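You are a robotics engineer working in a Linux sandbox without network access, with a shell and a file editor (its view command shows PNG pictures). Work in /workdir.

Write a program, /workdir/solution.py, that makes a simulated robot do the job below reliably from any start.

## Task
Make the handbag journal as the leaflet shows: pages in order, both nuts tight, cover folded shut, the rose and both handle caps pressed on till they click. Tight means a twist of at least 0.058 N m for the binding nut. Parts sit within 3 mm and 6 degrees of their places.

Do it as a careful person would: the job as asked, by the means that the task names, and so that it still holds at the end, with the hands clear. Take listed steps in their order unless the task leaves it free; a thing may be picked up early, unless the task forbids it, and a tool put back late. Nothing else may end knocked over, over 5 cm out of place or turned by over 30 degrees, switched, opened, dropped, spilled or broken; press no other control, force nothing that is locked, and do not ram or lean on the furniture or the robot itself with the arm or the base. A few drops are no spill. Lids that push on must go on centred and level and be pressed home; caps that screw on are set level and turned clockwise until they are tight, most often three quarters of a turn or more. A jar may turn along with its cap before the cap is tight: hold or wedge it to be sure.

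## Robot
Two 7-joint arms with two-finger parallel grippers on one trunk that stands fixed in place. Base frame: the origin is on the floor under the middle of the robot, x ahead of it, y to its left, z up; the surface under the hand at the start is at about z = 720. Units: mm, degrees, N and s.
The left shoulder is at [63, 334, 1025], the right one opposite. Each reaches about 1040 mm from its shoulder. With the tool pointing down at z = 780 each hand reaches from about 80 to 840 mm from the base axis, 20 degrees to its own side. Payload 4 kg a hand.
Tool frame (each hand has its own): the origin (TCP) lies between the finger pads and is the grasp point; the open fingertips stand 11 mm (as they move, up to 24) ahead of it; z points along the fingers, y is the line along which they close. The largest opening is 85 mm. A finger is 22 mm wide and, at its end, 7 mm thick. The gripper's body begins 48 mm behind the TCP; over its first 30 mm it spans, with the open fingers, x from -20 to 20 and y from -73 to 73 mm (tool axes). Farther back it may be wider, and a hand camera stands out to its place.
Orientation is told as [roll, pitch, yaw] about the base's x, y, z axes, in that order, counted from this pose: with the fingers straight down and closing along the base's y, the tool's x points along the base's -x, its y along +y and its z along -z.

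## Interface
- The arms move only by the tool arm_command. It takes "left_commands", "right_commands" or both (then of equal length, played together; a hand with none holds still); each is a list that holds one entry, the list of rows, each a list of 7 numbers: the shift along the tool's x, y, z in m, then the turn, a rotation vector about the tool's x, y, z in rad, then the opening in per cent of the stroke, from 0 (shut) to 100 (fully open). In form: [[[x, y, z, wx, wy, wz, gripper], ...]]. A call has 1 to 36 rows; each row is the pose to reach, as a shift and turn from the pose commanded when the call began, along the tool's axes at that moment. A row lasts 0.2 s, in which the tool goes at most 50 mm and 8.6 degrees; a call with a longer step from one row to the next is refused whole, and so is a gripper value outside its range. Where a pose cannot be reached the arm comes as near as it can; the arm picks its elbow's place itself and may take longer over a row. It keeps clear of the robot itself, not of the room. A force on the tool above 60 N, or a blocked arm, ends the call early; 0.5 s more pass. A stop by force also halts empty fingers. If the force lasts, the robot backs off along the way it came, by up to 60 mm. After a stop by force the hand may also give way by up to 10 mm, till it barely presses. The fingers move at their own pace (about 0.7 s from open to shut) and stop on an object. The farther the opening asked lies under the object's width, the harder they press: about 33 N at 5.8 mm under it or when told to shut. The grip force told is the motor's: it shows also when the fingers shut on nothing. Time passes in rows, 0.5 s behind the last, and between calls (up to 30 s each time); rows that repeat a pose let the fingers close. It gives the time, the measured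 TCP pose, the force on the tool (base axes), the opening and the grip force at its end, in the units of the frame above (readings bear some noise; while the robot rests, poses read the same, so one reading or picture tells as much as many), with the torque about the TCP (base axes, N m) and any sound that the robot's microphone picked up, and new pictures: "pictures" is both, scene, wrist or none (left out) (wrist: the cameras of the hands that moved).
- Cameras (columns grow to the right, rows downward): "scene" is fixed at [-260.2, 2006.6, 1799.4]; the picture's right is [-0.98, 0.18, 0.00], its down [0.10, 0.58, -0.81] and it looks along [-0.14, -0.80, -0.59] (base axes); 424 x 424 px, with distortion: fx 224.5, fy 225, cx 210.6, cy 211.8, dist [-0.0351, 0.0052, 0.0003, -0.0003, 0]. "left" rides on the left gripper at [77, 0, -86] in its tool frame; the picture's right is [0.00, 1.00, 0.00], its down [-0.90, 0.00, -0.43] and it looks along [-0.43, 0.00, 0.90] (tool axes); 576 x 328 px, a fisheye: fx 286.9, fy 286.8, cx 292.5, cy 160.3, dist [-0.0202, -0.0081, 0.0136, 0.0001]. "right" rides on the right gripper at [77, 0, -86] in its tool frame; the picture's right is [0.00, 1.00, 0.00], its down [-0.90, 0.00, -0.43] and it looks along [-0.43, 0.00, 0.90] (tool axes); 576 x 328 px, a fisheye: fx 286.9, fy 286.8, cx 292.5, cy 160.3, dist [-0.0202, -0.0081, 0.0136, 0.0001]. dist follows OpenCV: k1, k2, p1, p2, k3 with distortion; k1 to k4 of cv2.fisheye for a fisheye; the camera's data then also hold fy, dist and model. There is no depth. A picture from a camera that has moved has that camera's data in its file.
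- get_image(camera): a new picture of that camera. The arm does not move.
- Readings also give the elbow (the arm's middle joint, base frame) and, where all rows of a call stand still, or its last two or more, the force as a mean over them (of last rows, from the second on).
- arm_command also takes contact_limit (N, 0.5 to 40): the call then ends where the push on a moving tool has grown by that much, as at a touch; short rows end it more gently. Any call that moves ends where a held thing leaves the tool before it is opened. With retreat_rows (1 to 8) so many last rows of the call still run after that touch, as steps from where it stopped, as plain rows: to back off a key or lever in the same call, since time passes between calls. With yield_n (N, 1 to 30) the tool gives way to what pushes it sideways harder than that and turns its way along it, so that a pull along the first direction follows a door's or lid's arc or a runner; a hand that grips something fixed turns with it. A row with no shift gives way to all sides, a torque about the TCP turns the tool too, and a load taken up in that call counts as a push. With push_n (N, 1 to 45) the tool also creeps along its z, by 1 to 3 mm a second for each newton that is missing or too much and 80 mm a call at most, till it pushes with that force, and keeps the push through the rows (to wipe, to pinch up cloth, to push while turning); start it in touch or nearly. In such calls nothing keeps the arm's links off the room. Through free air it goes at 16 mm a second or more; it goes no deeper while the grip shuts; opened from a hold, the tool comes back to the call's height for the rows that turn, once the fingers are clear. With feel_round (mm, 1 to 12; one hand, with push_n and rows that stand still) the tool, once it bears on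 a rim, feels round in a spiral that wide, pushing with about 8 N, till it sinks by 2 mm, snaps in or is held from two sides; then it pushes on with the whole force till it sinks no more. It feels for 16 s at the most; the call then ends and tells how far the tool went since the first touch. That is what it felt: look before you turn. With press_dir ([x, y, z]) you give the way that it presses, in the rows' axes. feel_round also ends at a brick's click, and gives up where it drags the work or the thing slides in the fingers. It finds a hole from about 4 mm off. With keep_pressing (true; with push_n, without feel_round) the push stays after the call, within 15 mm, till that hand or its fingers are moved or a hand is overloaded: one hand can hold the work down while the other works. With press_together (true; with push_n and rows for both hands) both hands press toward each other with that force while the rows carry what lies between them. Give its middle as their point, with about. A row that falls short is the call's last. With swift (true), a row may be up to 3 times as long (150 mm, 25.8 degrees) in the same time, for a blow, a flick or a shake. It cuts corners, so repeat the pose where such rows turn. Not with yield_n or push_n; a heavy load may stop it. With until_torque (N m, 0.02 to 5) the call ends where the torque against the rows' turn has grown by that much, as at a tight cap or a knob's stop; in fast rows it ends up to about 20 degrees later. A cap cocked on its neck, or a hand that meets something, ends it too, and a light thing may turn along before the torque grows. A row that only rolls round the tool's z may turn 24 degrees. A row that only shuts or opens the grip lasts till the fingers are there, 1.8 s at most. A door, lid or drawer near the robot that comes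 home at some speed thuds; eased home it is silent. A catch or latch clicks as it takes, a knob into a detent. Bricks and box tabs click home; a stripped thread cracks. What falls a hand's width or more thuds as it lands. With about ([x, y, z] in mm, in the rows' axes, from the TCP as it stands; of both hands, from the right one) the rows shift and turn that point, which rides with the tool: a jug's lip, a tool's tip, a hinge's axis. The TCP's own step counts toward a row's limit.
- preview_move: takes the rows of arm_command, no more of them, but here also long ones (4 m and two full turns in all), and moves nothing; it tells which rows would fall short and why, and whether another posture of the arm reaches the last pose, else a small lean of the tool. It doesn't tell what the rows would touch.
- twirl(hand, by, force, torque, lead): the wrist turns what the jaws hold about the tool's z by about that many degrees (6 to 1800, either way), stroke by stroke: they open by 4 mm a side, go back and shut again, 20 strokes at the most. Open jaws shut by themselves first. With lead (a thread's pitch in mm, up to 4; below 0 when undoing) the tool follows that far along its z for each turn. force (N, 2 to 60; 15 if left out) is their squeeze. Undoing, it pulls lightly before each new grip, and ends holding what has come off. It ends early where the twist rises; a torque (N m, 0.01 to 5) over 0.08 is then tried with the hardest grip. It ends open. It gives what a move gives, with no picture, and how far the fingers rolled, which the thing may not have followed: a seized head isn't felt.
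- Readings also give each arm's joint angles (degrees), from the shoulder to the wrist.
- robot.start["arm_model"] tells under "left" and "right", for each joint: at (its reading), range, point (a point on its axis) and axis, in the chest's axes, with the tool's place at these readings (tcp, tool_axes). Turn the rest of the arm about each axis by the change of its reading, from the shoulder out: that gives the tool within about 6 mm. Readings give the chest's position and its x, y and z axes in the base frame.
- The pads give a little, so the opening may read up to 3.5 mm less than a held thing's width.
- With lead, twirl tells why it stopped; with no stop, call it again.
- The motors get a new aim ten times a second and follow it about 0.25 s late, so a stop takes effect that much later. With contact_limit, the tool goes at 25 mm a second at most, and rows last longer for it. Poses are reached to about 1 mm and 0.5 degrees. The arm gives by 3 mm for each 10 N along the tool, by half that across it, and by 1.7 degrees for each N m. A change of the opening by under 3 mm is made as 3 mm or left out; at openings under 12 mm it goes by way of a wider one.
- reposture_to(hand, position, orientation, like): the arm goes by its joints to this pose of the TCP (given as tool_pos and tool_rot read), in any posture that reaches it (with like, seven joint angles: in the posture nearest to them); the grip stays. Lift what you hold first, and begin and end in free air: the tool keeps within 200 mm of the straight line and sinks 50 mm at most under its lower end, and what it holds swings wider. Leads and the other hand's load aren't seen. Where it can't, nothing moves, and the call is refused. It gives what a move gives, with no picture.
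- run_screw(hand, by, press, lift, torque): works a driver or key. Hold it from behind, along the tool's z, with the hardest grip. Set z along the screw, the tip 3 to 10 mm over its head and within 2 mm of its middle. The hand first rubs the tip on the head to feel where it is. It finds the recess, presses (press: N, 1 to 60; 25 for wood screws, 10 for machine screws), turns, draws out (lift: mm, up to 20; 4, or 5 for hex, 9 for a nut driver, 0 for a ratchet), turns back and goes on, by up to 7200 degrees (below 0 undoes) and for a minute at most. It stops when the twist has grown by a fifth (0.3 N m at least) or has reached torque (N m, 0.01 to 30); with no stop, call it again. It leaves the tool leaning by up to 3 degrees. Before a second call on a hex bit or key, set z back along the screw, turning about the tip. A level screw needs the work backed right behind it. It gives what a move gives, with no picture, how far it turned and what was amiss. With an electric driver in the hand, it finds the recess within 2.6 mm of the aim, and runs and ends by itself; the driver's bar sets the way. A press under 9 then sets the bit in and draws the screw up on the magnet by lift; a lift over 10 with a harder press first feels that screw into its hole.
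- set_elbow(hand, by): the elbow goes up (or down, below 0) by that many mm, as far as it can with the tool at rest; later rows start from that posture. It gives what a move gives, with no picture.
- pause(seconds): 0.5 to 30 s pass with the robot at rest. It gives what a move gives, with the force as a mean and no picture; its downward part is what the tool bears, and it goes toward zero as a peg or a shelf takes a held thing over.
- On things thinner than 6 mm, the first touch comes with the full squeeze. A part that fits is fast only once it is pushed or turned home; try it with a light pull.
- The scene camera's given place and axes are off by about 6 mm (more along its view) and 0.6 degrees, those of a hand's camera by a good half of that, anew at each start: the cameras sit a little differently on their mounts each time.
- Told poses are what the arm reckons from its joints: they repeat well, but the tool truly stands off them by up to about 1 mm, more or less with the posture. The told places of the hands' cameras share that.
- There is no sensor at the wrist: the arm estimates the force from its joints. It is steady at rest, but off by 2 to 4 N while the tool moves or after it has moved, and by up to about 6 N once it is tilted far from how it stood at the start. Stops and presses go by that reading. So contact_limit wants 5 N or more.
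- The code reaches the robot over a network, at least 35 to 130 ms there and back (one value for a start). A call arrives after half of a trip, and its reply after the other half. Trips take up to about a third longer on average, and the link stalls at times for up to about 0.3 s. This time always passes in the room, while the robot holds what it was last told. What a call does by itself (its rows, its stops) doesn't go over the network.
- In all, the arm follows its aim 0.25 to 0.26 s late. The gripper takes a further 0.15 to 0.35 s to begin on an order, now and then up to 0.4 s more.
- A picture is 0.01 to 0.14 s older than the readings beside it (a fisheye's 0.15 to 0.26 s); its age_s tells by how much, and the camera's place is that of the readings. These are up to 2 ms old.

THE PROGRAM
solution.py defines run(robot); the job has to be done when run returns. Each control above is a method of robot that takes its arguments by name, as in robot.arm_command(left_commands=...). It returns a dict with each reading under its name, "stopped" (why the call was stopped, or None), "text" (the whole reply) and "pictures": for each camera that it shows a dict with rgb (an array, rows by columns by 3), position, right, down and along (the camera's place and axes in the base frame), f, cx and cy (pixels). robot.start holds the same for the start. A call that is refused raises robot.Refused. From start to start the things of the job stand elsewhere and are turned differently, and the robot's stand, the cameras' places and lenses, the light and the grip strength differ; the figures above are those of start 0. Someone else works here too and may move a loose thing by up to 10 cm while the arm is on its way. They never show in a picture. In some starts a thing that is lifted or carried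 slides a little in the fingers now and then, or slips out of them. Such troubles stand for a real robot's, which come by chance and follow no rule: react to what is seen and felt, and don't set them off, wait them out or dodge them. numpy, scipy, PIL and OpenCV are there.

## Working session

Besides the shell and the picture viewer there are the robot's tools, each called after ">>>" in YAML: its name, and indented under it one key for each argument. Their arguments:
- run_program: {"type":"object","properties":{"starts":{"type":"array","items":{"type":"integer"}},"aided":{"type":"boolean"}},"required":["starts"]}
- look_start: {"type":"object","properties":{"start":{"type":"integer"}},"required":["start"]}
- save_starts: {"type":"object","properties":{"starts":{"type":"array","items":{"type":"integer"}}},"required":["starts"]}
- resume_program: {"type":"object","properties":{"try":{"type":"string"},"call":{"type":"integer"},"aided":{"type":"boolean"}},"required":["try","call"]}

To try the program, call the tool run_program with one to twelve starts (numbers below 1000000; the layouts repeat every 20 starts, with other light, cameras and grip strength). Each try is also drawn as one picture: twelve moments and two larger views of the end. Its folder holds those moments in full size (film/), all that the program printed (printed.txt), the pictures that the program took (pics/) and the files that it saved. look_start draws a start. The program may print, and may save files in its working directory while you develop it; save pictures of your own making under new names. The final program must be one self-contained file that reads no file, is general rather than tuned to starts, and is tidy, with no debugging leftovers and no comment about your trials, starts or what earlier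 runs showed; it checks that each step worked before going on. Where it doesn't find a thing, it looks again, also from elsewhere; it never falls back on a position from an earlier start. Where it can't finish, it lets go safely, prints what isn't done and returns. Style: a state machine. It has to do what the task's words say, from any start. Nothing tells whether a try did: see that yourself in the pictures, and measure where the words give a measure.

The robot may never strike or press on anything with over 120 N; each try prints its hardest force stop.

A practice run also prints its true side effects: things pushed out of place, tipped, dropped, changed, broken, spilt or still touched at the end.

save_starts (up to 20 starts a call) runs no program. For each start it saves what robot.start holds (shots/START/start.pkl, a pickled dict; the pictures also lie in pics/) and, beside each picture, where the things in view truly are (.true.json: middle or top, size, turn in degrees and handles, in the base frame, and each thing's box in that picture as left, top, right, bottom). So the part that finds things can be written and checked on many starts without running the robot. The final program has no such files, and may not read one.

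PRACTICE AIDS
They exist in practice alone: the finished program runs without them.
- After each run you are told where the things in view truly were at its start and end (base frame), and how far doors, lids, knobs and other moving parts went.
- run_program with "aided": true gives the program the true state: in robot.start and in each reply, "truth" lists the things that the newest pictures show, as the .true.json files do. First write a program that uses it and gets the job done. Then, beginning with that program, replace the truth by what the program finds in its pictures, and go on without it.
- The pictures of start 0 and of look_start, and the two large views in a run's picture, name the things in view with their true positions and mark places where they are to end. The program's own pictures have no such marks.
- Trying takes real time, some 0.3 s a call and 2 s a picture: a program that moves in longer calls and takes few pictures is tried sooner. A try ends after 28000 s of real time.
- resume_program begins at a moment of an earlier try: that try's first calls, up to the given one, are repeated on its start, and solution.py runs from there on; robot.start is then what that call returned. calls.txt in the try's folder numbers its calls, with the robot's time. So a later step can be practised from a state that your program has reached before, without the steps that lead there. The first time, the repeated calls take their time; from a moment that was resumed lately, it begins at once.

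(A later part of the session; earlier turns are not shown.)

>>> run_program:
  starts: [6]

```text
start 6: the program ran to its end; ended at 98 s after 80 calls; force stops 0; side effects: none; picture: runs/020_start6/film.png
truly, at the start (base frame, mm): journal cover middle [512.0, 49.0, 753.0], turned -90.0 degrees; board page middle [347.0, 70.0, 735.0], turned -90.0 degrees; board page middle [347.0, -115.0, 735.0], turned -90.0 degrees; board page middle [347.0, 255.0, 735.0], turned -90.0 degrees; board page middle [347.0, -22.0, 735.0], turned -90.0 degrees; board page middle [347.0, 163.0, 735.0], turned -90.0 degrees; bead handle middle [492.0, -233.0, 738.0], turned -90.0 degrees; binding nut middle [339.0, 335.0, 730.0], turned 73.0 degrees; binding nut middle [590.0, 316.0, 730.0], turned -96.0 degrees; rose button middle [308.0, 392.0, 732.0], turned 0.0 degrees; handle cap middle [263.0, -363.0, 726.0], turned -38.0 degrees; handle cap middle [294.0, -292.0, 732.0], turned 83.0 degrees; journal cover flap middle [512.0, -58.0, 735.0], turned to -0.0 degrees (shut 90.0, open 0.0); journal cover top strip middle [512.0, -16.0, 735.0], turned to -0.0 degrees (shut 90.0, open 0.0); journal cover front panel middle [512.0, 172.0, 735.0], turned to -0.0 degrees (shut 90.0, open 0.0); handle rest middle [492.0, -246.0, 730.0], turned -90.0 degrees
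truly, at the end (base frame, mm): journal cover middle [512.0, 49.0, 753.0], turned -90.0 degrees; board page middle [347.0, 70.0, 735.0], turned -90.0 degrees; board page middle [347.0, -115.0, 735.0], turned -90.0 degrees; board page middle [347.0, 255.0, 735.0], turned -90.0 degrees; board page middle [347.0, -22.0, 735.0], turned -90.0 degrees; board page middle [347.0, 163.0, 735.0], turned -90.0 degrees; bead handle middle [492.0, -233.0, 738.0], turned -90.0 degrees; binding nut middle [339.0, 335.0, 730.0], turned 73.0 degrees; binding nut middle [590.0, 316.0, 730.0], turned -96.0 degrees; rose button middle [308.0, 392.0, 732.0], turned 0.0 degrees; handle cap middle [263.0, -363.0, 726.0], turned -38.0 degrees; handle cap middle [294.0, -292.0, 732.0], turned 83.0 degrees; pressing block middle [512.0, 66.0, 730.0], turned -90.0 degrees; journal cover spine middle [512.0, 113.0, 735.0], turned to 0.0 degrees (shut 90.0, open 0.0); journal cover top strip middle [512.0, -16.0, 735.0], turned to -0.0 degrees (shut 90.0, open 0.0); project board middle [442.0, 70.0, 723.0], turned -90.0 degrees
truly, parts that move: journal cover flap turns from 90 (shut) to 0 (open) degrees: -0 at the start, -0 to -0 on the way, -0 at the end; journal cover top strip turns from 90 (shut) to 0 (open) degrees: -0 at the start, -0 to -0 on the way, -0 at the end; journal cover front panel turns from 90 (shut) to 0 (open) degrees: -0 at the start, -0 to -0 on the way, -0 at the end; journal cover spine turns from 90 (shut) to 0 (open) degrees: 0 at the start, 0 to 0 on the way, 0 at the end
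arr [ 0.1  0.  -0.2]
2 (0.3,0.2,0.0,-0.2) (0.6,0.2,0.0,-0.1) (0.9,-0.1,0.1,1.3) (1.2,-0.2,0.1,1.2) (1.5,-0.2,0.1,1.3) (1.2,-0.1,0.1,1.3) (0.9,-0.2,0.1,1.3) (0.6,-0.1,0.1,1.3) (0.3,0.0,0.0,0.1) (0,0.2,0.0,0.2) (-0.3,0.1,0.0,0.2) (-2,0.0,0.1,-2.1) (0,0.2,0.0,0.1)
0 (0.3,0.0,0.0,-0.1) (0.6,0.1,0.0,0.0) (0.9,1.4,0.4,0.0) (1.2,1.4,0.3,0.0) (1.5,1.4,0.3,0.0) (1.2,1.4,0.3,0.0) (0.9,1.4,0.3,0.0) (0.6,1.4,0.3,0.0) (0.3,0.7,0.1,0.0) (0,0.6,0.1,-0.2) (-0.3,0.6,0.1,-0.1) (-2,-1.6,-0.3,-0.3) (0,-0.2,0.1,-0.2)
down [[-0.2, -0.1, -0.5], [-0.2, 0.3, -0.3], [0.2, -0.2, -0.1], [0.2, 0.1, 0.2], [0.2, 0.0, 0.1]]
arr [ 0.1 -0.3 -0.1]
2 (0.3,0.1,-0.3,0.1) (0.6,0.5,-0.2,1.0) (0.9,0.4,-0.2,1.0) (1.2,0.4,-0.2,1.0) (1.5,0.4,-0.2,1.0) (1.2,0.4,-0.1,1.0) (0.9,0.4,-0.2,1.0) (0.6,0.4,-0.2,1.0) (0.3,0.4,-0.2,-0.1) (0,0.5,-0.3,0.0) (-0.3,0.5,-0.3,0.0) (-2,0.5,-0.3,-2.1) (0,0.5,-0.4,0.0)
0 (0.3,0.5,-0.3,-0.2) (0.6,0.5,-0.3,-0.1) (0.9,2.0,0.0,-0.1) (1.2,1.9,0.0,0.0) (1.5,1.9,-0.1,0.0) (1.2,1.9,-0.1,0.0) (0.9,1.9,-0.1,0.0) (0.6,1.1,0.2,0.1) (0.3,1.1,0.0,0.2) (0,1.0,0.0,0.2) (-0.3,0.1,0.5,0.2) (-2,-1.4,0.0,0.2) (0,0.2,0.5,0.1)
down [[0.4, 0.3, 0.2], [0.3, 0.2, -0.1], [0.5, 0.3, -0.1], [0.3, 0.3, -0.1], [0.5, 0.1, -0.1]]
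[521.6, 59.6, 800.7] [-0.3, 0.1, 126.2] 96.7
[520.6, 59.3, 799.8] [-0.1, -0.1, 57.6] 98.4
```

```bash
cd /workdir; grep -v "grip\|spot_c\|fit_cover" runs/019_start16/log.txt | sed -n '1,3p;8,62p' | cut -c1-190; grep -A8 "^\[263 .*==" runs/019_start16/log.txt | cut -c1-190
```

```text
[0 0s] == SURVEY real 0
[3 23s]    spot_block V3 -> [([602.5, 57.2, 734.0], 92.3, 0.0), 0.52]
[3 23s] == SEAT_COVER real 21
[29 86s]    calibrate -> [[-3.59, -0.04, 1.17, -0.1, 0.04, -0.49, 0.13], ([601.8, 44.9, 734.8], 92.0, 0.0)]
[31 90s]    spot_block V31 -> [([601.5, 61.7, 734.0], 91.5, 0.0), 0.57]
[31 90s] == SEAT_COVER real 74
[32 93s] == CALIBRATE real 78
[32 93s] == SET_NUTS real 78
[33 97s]    leads nut V33 [(0.91, 467, 167), (0.88, 396, 164), (0.61, 423, 237), (0.57, 447, 181), (0.4, 349, 351), (0.36, 402, 180)]
[38 108s]    fit_part ['V35', 'V38'] nut [467.43, 172.39, 732.0] -> [([467.4, 172.5, 728.8], 0.0, 0.0), 0.22]
[40 113s]    leads nut V40 [(1.36, 591, 284), (0.88, 396, 164), (0.7, 464, 167), (0.67, 596, 193), (0.61, 423, 237), (0.57, 447, 181)]
[45 121s]    fit_part ['V42', 'V45'] nut [591.88, 285.09, 732.0] -> [([591.9, 284.6, 725.7], 0.0, 0.0), 0.5]
[48 126s]    locate ['V48'] ([591.9, 284.6, 725.7], -135.0, 0.0) -> [([591.7, 284.6, 725.7], -135.0, 0.0), 0.63]
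[48 126s]    fit_edges ['V48', 'V42', 'V45'] -> [([591.8, 284.7, 725.7], -135.0, 0.0), 0.86]
[51 130s]    left touch ([591.8, 284.7, 750.7], 45.0, 180.0) -> False ([591.7, 284.7, 751.4], 44.7, 180.0) w 30.4 F [0.4, 1.7, 0.9] q [2, 50, -3, 87, 4, 42, -52]
[56 136s]    left pick ([591.8, 284.7, 725.7], -135.0, 0.0) ([591.8, 284.7, 751.5], 45.0, 180.0) -> None ([591.9, 284.7, 750.5], 44.7, 180.0) w 14.1 F [0.7, 1.6, 1.7] q [2, 50, -3, 87, 4, 42
[58 140s]    locate ['V58'] ([564.7, 83.0, 791.3], -118.4, 0.1) -> [([564.7, 83.0, 791.3], -118.4, 0.1), 0.38]
[58 140s]    fit_edges ['V58'] -> [([564.7, 83.1, 791.3], -118.4, 0.1), 1.0]
[63 146s]    left touch ([565.6, 82.6, 776.6], 61.7, 180.0) -> False ([566.0, 82.3, 779.2], 61.3, 179.7) w 14.1 F [0.3, 0.8, 6.3] q [26, 50, 1, 79, -1, 50, -86]
[63 146s]     foot left -> 19.6
[63 146s]     foot left -> 19.6
[68 152s]    height_on_post V68 nut -> 19.25
[68 152s] == SET_NUTS real 123
[70 156s]    leads nut V70 [(0.99, 402, -17), (0.99, 473, -14), (0.97, 466, 173), (0.93, 396, 170), (0.77, 400, 215), (0.67, 596, 193)]
[75 165s]    fit_part ['V72', 'V75'] nut [402.22, -14.85, 732.0] -> [([403.8, -15.4, 728.2], 0.0, 0.0), 0.24]
[81 175s]    fit_part ['V78', 'V81'] nut [473.24, -12.01, 732.0] -> [([473.7, -12.6, 728.2], 0.0, 0.0), 0.25]
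[87 185s]    fit_part ['V84', 'V87'] nut [468.89, 172.25, 732.0] -> [([467.5, 172.1, 729.4], 0.0, 0.0), 0.24]
[93 195s]    fit_part ['V90', 'V93'] nut [397.45, 169.88, 732.0] -> [([397.6, 169.5, 729.7], 0.0, 0.0), 0.26]
[95 202s]    leads nut V95 [(0.9, 467, 167), (0.89, 396, 165), (0.77, 400, 215), (0.67, 596, 193), (0.61, 423, 237), (0.61, 446, 181)]
[100 211s]    fit_part ['V97', 'V100'] nut [402.56, 214.89, 732.0] -> [([413.7, 211.0, 731.9], -142.8, 93.6), 0.48]
[106 229s]    fit_part ['V97', 'V100', 'V103', 'V106'] nut [402.56, 214.89, 732.0] -> [([413.6, 210.7, 730.9], 176.5, 94.6), 0.31]
[108 234s]    leads nut V108 [(0.94, 469, -15), (0.86, 549, 78), (0.67, 596, 193), (0.67, 606, -65), (0.61, 423, 237), (0.61, 446, 181)]
[110 237s]    leads nut V110 [(0.91, 465, 175), (0.76, 444, 216), (0.74, 423, 216), (0.67, 596, 193), (0.67, 606, -65), (0.61, 423, 237)]
[116 246s]    fit_part ['V113', 'V116'] nut [447.02, 216.35, 732.0] -> [([457.9, 212.0, 733.5], -160.1, 96.4), 0.44]
[122 264s]    fit_part ['V113', 'V116', 'V119', 'V122'] nut [447.02, 216.35, 732.0] -> [([449.7, 209.3, 729.2], -32.7, 83.4), 0.29]
[128 275s]    fit_part ['V125', 'V128'] nut [416.92, 214.4, 732.0] -> [([411.4, 222.0, 737.2], 0.0, 0.0), 0.17]
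[130 279s]    leads nut V130 [(0.78, 463, 167), (0.68, 597, 193), (0.67, 606, -65), (0.61, 423, 237), (0.61, 446, 181), (0.54, 402, 180)]
[132 282s]    leads nut V132 [(0.9, 463, 171), (0.67, 606, -65), (0.61, 423, 237), (0.61, 446, 181), (0.6, 551, 54), (0.54, 402, 180)]
[138 292s]    fit_part ['V135', 'V138'] nut [592.86, -65.71, 732.0] -> [([602.1, -74.1, 747.3], 0.0, 0.0), 0.24]
[144 305s]    fit_part ['V141', 'V144'] nut [424.79, 241.93, 732.0] -> [([425.7, 241.8, 727.9], 0.0, 0.0), 0.21]
[150 314s]    fit_part ['V147', 'V150'] nut [447.17, 182.79, 732.0] -> [([457.6, 189.8, 733.3], 77.0, 88.2), 0.41]
[156 332s]    fit_part ['V147', 'V150', 'V153', 'V156'] nut [447.17, 182.79, 732.0] -> [([458.2, 187.6, 730.3], 146.9, 91.6), 0.29]
[158 338s]    leads nut V158 [(0.95, 400, -12), (0.94, 472, -9), (0.6, 551, 54), (0.57, 427, -61), (0.54, 402, 180), (0.5, 468, -60)]
[159 340s]    leads nut V159 [(0.6, 551, 54), (0.57, 427, -61), (0.54, 402, 180), (0.53, 606, -64), (0.5, 468, -60), (0.49, 532, -58)]
[164 351s]    fit_part ['V161', 'V164'] nut [555.13, 65.19, 732.0] -> [([554.3, 65.2, 726.4], 0.0, 0.0), 0.16]
[164 351s] XX Trouble no loose nut was found
[166 354s] == SET_NUTS real 279
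[167 357s]    leads nut V167 [(0.89, 467, 167), (0.85, 396, 164), (0.66, 599, 192), (0.61, 422, 237), (0.46, 326, 300), (0.44, 350, 349)]
[168 359s]    leads nut V168 [(0.89, 467, 167), (0.85, 396, 164), (0.67, 597, 192), (0.61, 422, 237), (0.46, 326, 300), (0.44, 350, 349)]
[173 369s]    fit_part ['V170', 'V173'] nut [466.52, 172.05, 732.0] -> [([473.8, 173.6, 761.2], 0.0, 0.0), 0.25]
[179 379s]    fit_part ['V176', 'V179'] nut [397.65, 170.28, 732.0] -> [([397.4, 169.1, 730.0], 0.0, 0.0), 0.25]
[181 386s]    leads nut V181 [(1.0, 473, -14), (0.99, 402, -17), (0.95, 466, 174), (0.93, 395, 171), (0.68, 400, 216), (0.67, 597, 192)]
[186 396s]    fit_part ['V183', 'V186'] nut [472.28, -12.71, 732.0] -> [([473.6, -12.3, 728.3], 0.0, 0.0), 0.26]
[192 405s]    fit_part ['V189', 'V192'] nut [402.91, -15.61, 732.0] -> [([403.2, -14.9, 728.2], 0.0, 0.0), 0.24]
[194 409s]    leads nut V194 [(0.88, 549, 82), (0.88, 462, 174), (0.68, 597, 197), (0.68, 400, 216), (0.66, 605, -66), (0.61, 422, 237)]
[199 418s]    fit_part ['V196', 'V199'] nut [562.17, 81.79, 732.0] -> [([566.2, 82.0, 754.9], 0.0, 0.0), 0.43]
[205 428s]    fit_part ['V202', 'V205'] nut [467.99, 172.71, 732.0] -> [([467.1, 172.3, 725.6], 0.0, 0.0), 0.24]
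[208 433s]    leads nut V208 [(0.85, 462, 171), (0.68, 400, 216), (0.66, 605, -66), (0.61, 549, 53), (0.61, 422, 237), (0.57, 419, 217)]
[263 543s] == SET_NUTS real 429
[269 554s]    fit_part ['V266', 'V269'] nut [348.34, 351.77, 732.0] -> [([353.7, 352.0, 724.1], -3.4, 38.3), 0.46]
[275 571s]    fit_part ['V266', 'V269', 'V272', 'V275'] nut [348.34, 351.77, 732.0] -> [([353.5, 351.9, 723.6], -14.5, 37.3), 0.49]
[278 578s]    locate ['V278'] ([353.5, 351.9, 723.6], -14.5, 37.3) -> [([353.3, 351.9, 723.6], -14.5, 37.3), 0.38]
[278 578s]    fit_edges ['V278', 'V266', 'V269', 'V272', 'V275'] -> [([353.5, 351.9, 723.7], -14.5, 37.3), 0.91]
[283 584s]    left touch ([350.2, 351.5, 744.4], 7.2, 180.0) -> True ([350.6, 351.5, 749.5], 7.0, 179.9) w 30.4 F [1.2, -1.4, 0.2] q [-5, 35, -1, 135, 4, 9, -6]
[283 584s] XX Trouble the fingers met something before they were round the part
[284 585s]    left grip 36.4 -> None ([350.6, 351.4, 749.5], 7.0, 179.9) w 36.3 F [1.5, -1.4, -0.1] q [-5, 35, -1, 135, 4, 9, -6]
[285 587s] == SET_NUTS real 463
```

```bash
cd /workdir && ls && wc -l src/* && cat mk.sh opt.py
```

```text
ba.py
base.py
cal6.npy
cal6_0.npy
cal6_1.npy
cam.py
cover_ortho.png
data.py
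dbg.py
dev.py
e1.py
e2.py
e3.py
e4.py
e5.py
e6.py
e7.py
m1.py
m2.py
m3.py
mk.sh
mont.py
opt.py
pics
rl.py
runs
shots
solution.py
src
src_ctx3
start0
t1.py
t2.py
t3.py
t4.py
t5.py
t6.py
t7.py
tab.py
tr.py
view
x1.py
  135 src/a_geom.py
   44 src/b_kit.py
  159 src/c_view.py
  122 src/d_cover.py
  169 src/e1_edges.py
  106 src/e2_parts.py
   78 src/e3_handle.py
  251 src/f_arm.py
  369 src/g_bench.py
  312 src/h_job.py
 1745 total
#!/bin/bash
cat "$@" > solution.py
SKIP=("STACK_PAGES","TIGHTEN_NUTS","FOLD_FRONT","FOLD_FLAP")
```

```bash
cd /workdir && cat src/a_geom.py src/b_kit.py src/c_view.py
```

```text
"""Assembles the handbag journal with two arms and their hand cameras.

Units are mm, degrees and N. A pose is a 4 x 4 matrix in the base frame.
"""
from collections import Counter
from enum import Enum

import cv2
import numpy as np
from scipy import ndimage
from scipy.optimize import least_squares, linear_sum_assignment
from scipy.spatial.transform import Rotation

# ---------------------------------------------------------------- geometry

UP = np.array([0.0, 0.0, 1.0])
TOOL_DOWN = np.diag([-1.0, 1.0, -1.0])


def vec(*values):
    return np.array(values, float)


def norm(v):
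    return float(np.linalg.norm(v))


def unit(v):
    return np.asarray(v, float) / (np.linalg.norm(v, axis=-1, keepdims=True) + 1e-12)


def wrap(angle, period=360.0):
    return (angle + period / 2) % period - period / 2


def turn(rotvec):
    return Rotation.from_rotvec(rotvec, degrees=True).as_matrix()


def rotvec_of(matrix):
    return Rotation.from_matrix(matrix[:3, :3]).as_rotvec(degrees=True)


def heading(v):
    return float(np.degrees(np.arctan2(v[1], v[0])))


def toward(angle):
    return vec(np.cos(np.radians(angle)), np.sin(np.radians(angle)), 0)


def pose(position, rotation=np.eye(3)):
    matrix = np.eye(4)
    matrix[:3, :3], matrix[:3, 3] = rotation, position
    return matrix


def flat(position, yaw=0.0):
    return pose(position, turn(UP * yaw))


def inverse(matrix):
    return np.linalg.inv(matrix)


def apply(matrix, points):
    return np.asarray(points, float) @ matrix[:3, :3].T + matrix[:3, 3]


def moved(matrix, shift):
    return pose(matrix[:3, 3] + shift, matrix[:3, :3])


def raised(matrix, by):
    return moved(matrix, UP * by)


def at_height(matrix, z):
    return raised(matrix, z - matrix[2, 3])


def yaw_of(matrix):
    return heading(matrix[:3, 0])


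def tilt_of(matrix):
    return float(np.degrees(np.arccos(np.clip(matrix[2, 2], -1, 1))))


def levelled(matrix):
    return flat(matrix[:3, 3], yaw_of(matrix))


def gap(a, b):
    """Distance and angle between two poses."""
    return norm(a[:3, 3] - b[:3, 3]), norm(rotvec_of(inverse(a) @ b))


def swing(a, b):
    """Rotation vector of the shortest turn from direction a to direction b."""
    axis = np.cross(a, b)
    return unit(axis) * np.degrees(np.arctan2(norm(axis), np.dot(a, b)))


def tool(yaw, lean=(0, 0, 0)):
    """Tool orientation: pointing down, turned by yaw, then leant by a rotation vector."""
    return turn(lean) @ turn(UP * yaw) @ TOOL_DOWN


def yaw_and_lean(matrix):
    lean = swing(-UP, matrix[:3, 2])
    return yaw_of(turn(-lean) @ matrix[:3, :3] @ TOOL_DOWN), lean


def plane_grid(x0, x1, y0, y1, step, z=0.0):
    x, y = np.meshgrid(np.arange(x0, x1 + step / 2, step), np.arange(y0, y1 + step / 2, step),
                       indexing="ij")
    return np.stack([x, y, np.full(x.shape, float(z))], -1)


def inside(polygon, points):
    """Which points lie within a polygon in the x-y plane."""
    x, y = points[..., 0], points[..., 1]
    result = np.zeros(x.shape, bool)
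    for (ax, ay), (bx, by) in zip(polygon, np.roll(polygon, 1, 0)):
        if ay != by:
            result ^= ((ay > y) != (by > y)) & (x < ax + (y - ay) * (bx - ax) / (by - ay))
    return result


def finger_reach(width):
    """How far the fingertips stand ahead of the TCP; the fingers swing as they close."""
    return 24.3 - 57.15 * (1 - np.sqrt(1 - (width / 114.3 - 0.094) ** 2))


# ---------------------------------------------------------------- the kit

TABLE_Z = 720.0
BOARD_Z = TABLE_Z + 6
BLOCK_Z = BOARD_Z + 8
BLOCK_SIZE = (231.0, 160.0)
CARD = 1.6

# The cover's frame: origin on top of the back panel's middle, x toward the front panel.
SPINE_HINGE, SPINE_WIDTH, FRONT_LENGTH = 51.0, 26.0, 98.0
STRIP_HINGE, STRIP_WIDTH, FLAP_LENGTH = -51.0, 28.0, 58.0
HALF_OUTLINE = [(175, 50.5), (77, 76.5), (51, 76.5), (-18, 59), (-23.5, 76.5), (-43.5, 76.5),
                (-46, 51), (-79, 50), (-130, 47), (-137, 39)]
COVER_OUTLINE = np.array(HALF_OUTLINE + [(x, -y) for x, y in HALF_OUTLINE[::-1]], float)
FRONT_EYELET, FLAP_EYELET = 149.6, -107.6
CLASP_POST, CLASP_HEIGHT = vec(-22, 0, 0), 35.5
BINDING_POSTS, BINDING_HEIGHT = (vec(39, 35, 0), vec(39, -35, 0)), 22.5
EAR_PINS, PIN_HEIGHT = (vec(-34, 68, 0), vec(-34, -68, 0)), 15.0
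SEAT_ON_BLOCK = -17.0

# The print: a lattice of rings and daisies, laid out afresh on each panel (from x, to x, a ring).
PRINT_PITCH = 31.0
PRINT_PANELS = ((-137, -79, (-109.7, 11.15)), (-79, -51, (-51.0, 42.2)), (-51, 51, (-42.0, 46.9)),
                (51, 77, (77.0, 16.6)), (77, 175, (82.9, 47.6)))

# A page's frame: origin on top of its middle, x toward the holes.
PAGE_COLOURS = {"kraft": (215, 170, 112), "yellow": (229, 200, 90), "green": (128, 201, 154),
                "cream": (246, 242, 223), "pink": (251, 199, 212)}
PAGE_ORDER = ("kraft", "yellow", "green", "cream", "pink")
PAGE_WIDTH, PAGE_LENGTH, PAGE_THICK = 54.0, 112.0, 3.0
PAGE_HOLES, PAGE_HOLE_RADIUS = (vec(18, 35, 0), vec(18, -35, 0)), 3.1
PAGE_SEAT = 21.0
PAGE_Z = BLOCK_Z + PAGE_THICK

# The handle's frame: origin midway between its eyelets' centres, x away from its arc.
HANDLE_RADIUS, HANDLE_LEG, EYELET_THICK = 68.0, 30.0, 6.0
BEAD_RADIUS, BEAD_PITCH = 4.5, 9.2
HANDLE_APEX = vec(-HANDLE_RADIUS - HANDLE_LEG, 0, 0)
HANDLE_SEAT = flat((EAR_PINS[0][0], 0, EYELET_THICK / 2))

# Heights of a part's foot over the back panel.
NUT_LOOSE, NUT_TIGHT, ROSE_HOME, CAP_HOME = 19.0, 15.0, 27.0, 6.0
NUT_PITCH = 0.8

# ---------------------------------------------------------------- pictures

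class View:
    """One picture of a hand camera, with its fisheye model.

    The correction is the mount's error: a shift and a turn in the camera's axes,
    and the focal length's error in per cent.
    """

    def __init__(self, picture, correction=np.zeros(7), width=85.0):
        self.picture, self.width = picture, width
        self.rgb = np.asarray(picture["rgb"], np.float32)
        left, _, right = np.linalg.svd([picture["right"], picture["down"], picture["along"]])
        self.told = pose(picture["position"], (left @ right).T)
        self.centre = vec(picture["cx"], picture["cy"])
        self.dist = np.asarray(picture["dist"], float)
        self.correct(correction)

    def correct(self, correction):
        self.frame = self.told @ pose(correction[:3], turn(correction[3:6]))
        self.position = self.frame[:3, 3]
        self.focal = vec(self.picture["f"], self.picture["fy"]) * (1 + correction[6] / 100)

    def _stretch(self, angle):
        return np.polyval([*self.dist[::-1], 1.0], angle * angle)

    def pixel(self, points):
        q = (np.asarray(points, float) - self.position) @ self.frame[:3, :3]
        radius = np.hypot(q[..., 0], q[..., 1]) + 1e-9
        angle = np.minimum(np.arctan2(radius, q[..., 2]), 1.5)
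        return q[..., :2] * (angle * self._stretch(angle) / radius)[..., None] * self.focal + self.centre

    def ray(self, pixels):
        m = (np.asarray(pixels, float) - self.centre) / self.focal
        radius = np.linalg.norm(m, axis=-1) + 1e-9
        angle = radius
        for _ in range(5):
            angle = radius / self._stretch(angle)
        q = np.concatenate([m * (np.sin(angle) / radius)[..., None], np.cos(angle)[..., None]], -1)
        return q @ self.frame[:3, :3].T

    def on_plane(self, pixels, point, normal=UP):
        rays = self.ray(pixels)
        return self.position + rays * (np.dot(point - self.position, normal) / (rays @ normal))[..., None]

    def free(self):
        """The pixels that neither the hand's own fingers nor the lens's rim cover."""
        if not hasattr(self, "_free"):
            rows, columns = self.rgb.shape[:2]
            mask = np.zeros((rows, columns), np.uint8)
            cv2.circle(mask, tuple(int(c) for c in self.centre), 305, 1, -1)
            mask[:2], mask[-8:], mask[:, :2], mask[:, -2:] = 0, 0, 0, 0
            grip = self.told @ inverse(CAMERA_MOUNT)
            half, tip = self.width / 2, finger_reach(self.width)
            for side in (1, -1):
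                pad = [(x, side * y, z) for x in (-13, 13) for y, z in
                       ((half - 1.5, tip + 2), (half + 10, tip + 2), (half + 20, tip - 20),
                        (half - 1.5, tip - 42))]
                link = [(x, side * y, z) for x in (-18, 18) for y, z in
                        ((half + 2, tip - 32), (half + 32, tip - 30), (72, -62), (8, -62))]
                for corners in (pad, link):
                    hull = cv2.convexHull(self.pixel(apply(grip, corners)).round().astype(np.int32))
                    cv2.fillConvexPoly(mask, hull, 0)
            self._free = mask
        return self._free

    def overhead(self, z, step, reach=1.1):
        """The level plane at a height as the picture shows it: its points, colours and what is in sight."""
        radius = step * round(reach * (self.position[2] - z) / step)
        grid = plane_grid(-radius, radius, -radius, radius, step, z) + self.position * [1, 1, 0]
        return (grid, *self.sample(grid))

    def read(self, pixels):
        """The colours at a 2-D array of pixels, and which of them show the room."""
        columns, rows = np.float32(pixels[..., 0]), np.float32(pixels[..., 1])
        colours = cv2.remap(self.rgb, columns, rows, cv2.INTER_CUBIC, borderMode=cv2.BORDER_REPLICATE)
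        return np.maximum(colours, 0), cv2.remap(self.free(), columns, rows, cv2.INTER_NEAREST) > 0

    def sample(self, points):
        return self.read(self.pixel(points))


CAMERA_MOUNT = pose([77, 0, -86], np.array([[0, 1, 0], [-0.903, 0, -0.43], [-0.43, 0, 0.903]]).T)


def blur(image, sigma):
    return cv2.GaussianBlur(np.asarray(image, np.float32), (0, 0), sigma)


def redness(colours):
    return (colours[..., 0] - colours[..., 1]) / (colours.sum(-1) + 60)


def warmth(colours):
    return (colours[..., 0] - colours[..., 2]) / (colours.sum(-1) + 60)


def detail(image, seen, fine, broad):
    """An image less its surroundings, of which only the parts in sight count."""
    weight = seen.astype(np.float32)
    return (blur(image, fine) - blur(image * weight, broad) / (blur(weight, broad) + 1e-3)) * weight


def correlate(image, template):
    return cv2.filter2D(np.float32(image), -1, np.float32(template), borderType=cv2.BORDER_CONSTANT)


def best_match(image, grid, template, turns, excused=None):
    """The pose on an image's grid at which a square template matches best, and its score."""
    size, best = template.shape[0], (None, -np.inf)
    for angle in turns:
        turned = cv2.warpAffine(template, cv2.getRotationMatrix2D((size // 2, size // 2), angle, 1),
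                                (size, size))
        score = correlate(image, turned)
        if excused is not None:
            score /= 1 - correlate(excused, abs(turned))
        if score.max() > best[1]:
            best = flat(grid[np.unravel_index(score.argmax(), score.shape)], angle), float(score.max())
    return best


def peaks(score, spacing, least):
    """The cells at which a map has its local maxima, the highest first."""
    cells = np.argwhere((score == ndimage.maximum_filter(score, 2 * spacing + 1)) & (score > least))
    return sorted(map(tuple, cells), key=lambda cell: -score[cell])


def vertex(before, peak, after):
    """Offset of a parabola's peak from the middle of three samples."""
    return np.clip(0.5 * (before - after) / (before + after - 2 * peak - 1e-9), -0.6, 0.6)


def mark_errors(marks, placed):
    """By how many pixels marks (view, places on a thing, pixels) miss with the thing at a pose."""
    return np.concatenate([(view.pixel(apply(placed, places)) - pixels).ravel() for view, places, pixels in marks])


def adjust(start, errors, sigma):
    """The pose near start that makes errors(pose) least; sigma (shift, turn) holds it near."""
    sigma = np.asarray(sigma, float)
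    free = sigma > 0

    def candidate(x):
        step = np.zeros(6)
        step[free] = x
        return pose(start[:3, 3] + step[:3], turn(step[3:]) @ start[:3, :3])

    def residuals(x):
        e = errors(candidate(x)) / 0.5
        return np.concatenate([e / (1 + e * e / 4) ** 0.25, x / sigma[free]])

    return candidate(least_squares(residuals, np.zeros(free.sum()), method="lm", max_nfev=120).x)


ON_LEVEL = (30, 30, 0, 0, 0, 30)
NEAR_LEVEL = (30, 30, 5, 0.3, 0.3, 30)
ANY_WAY = (30, 30, 10, 8, 8, 30)
```

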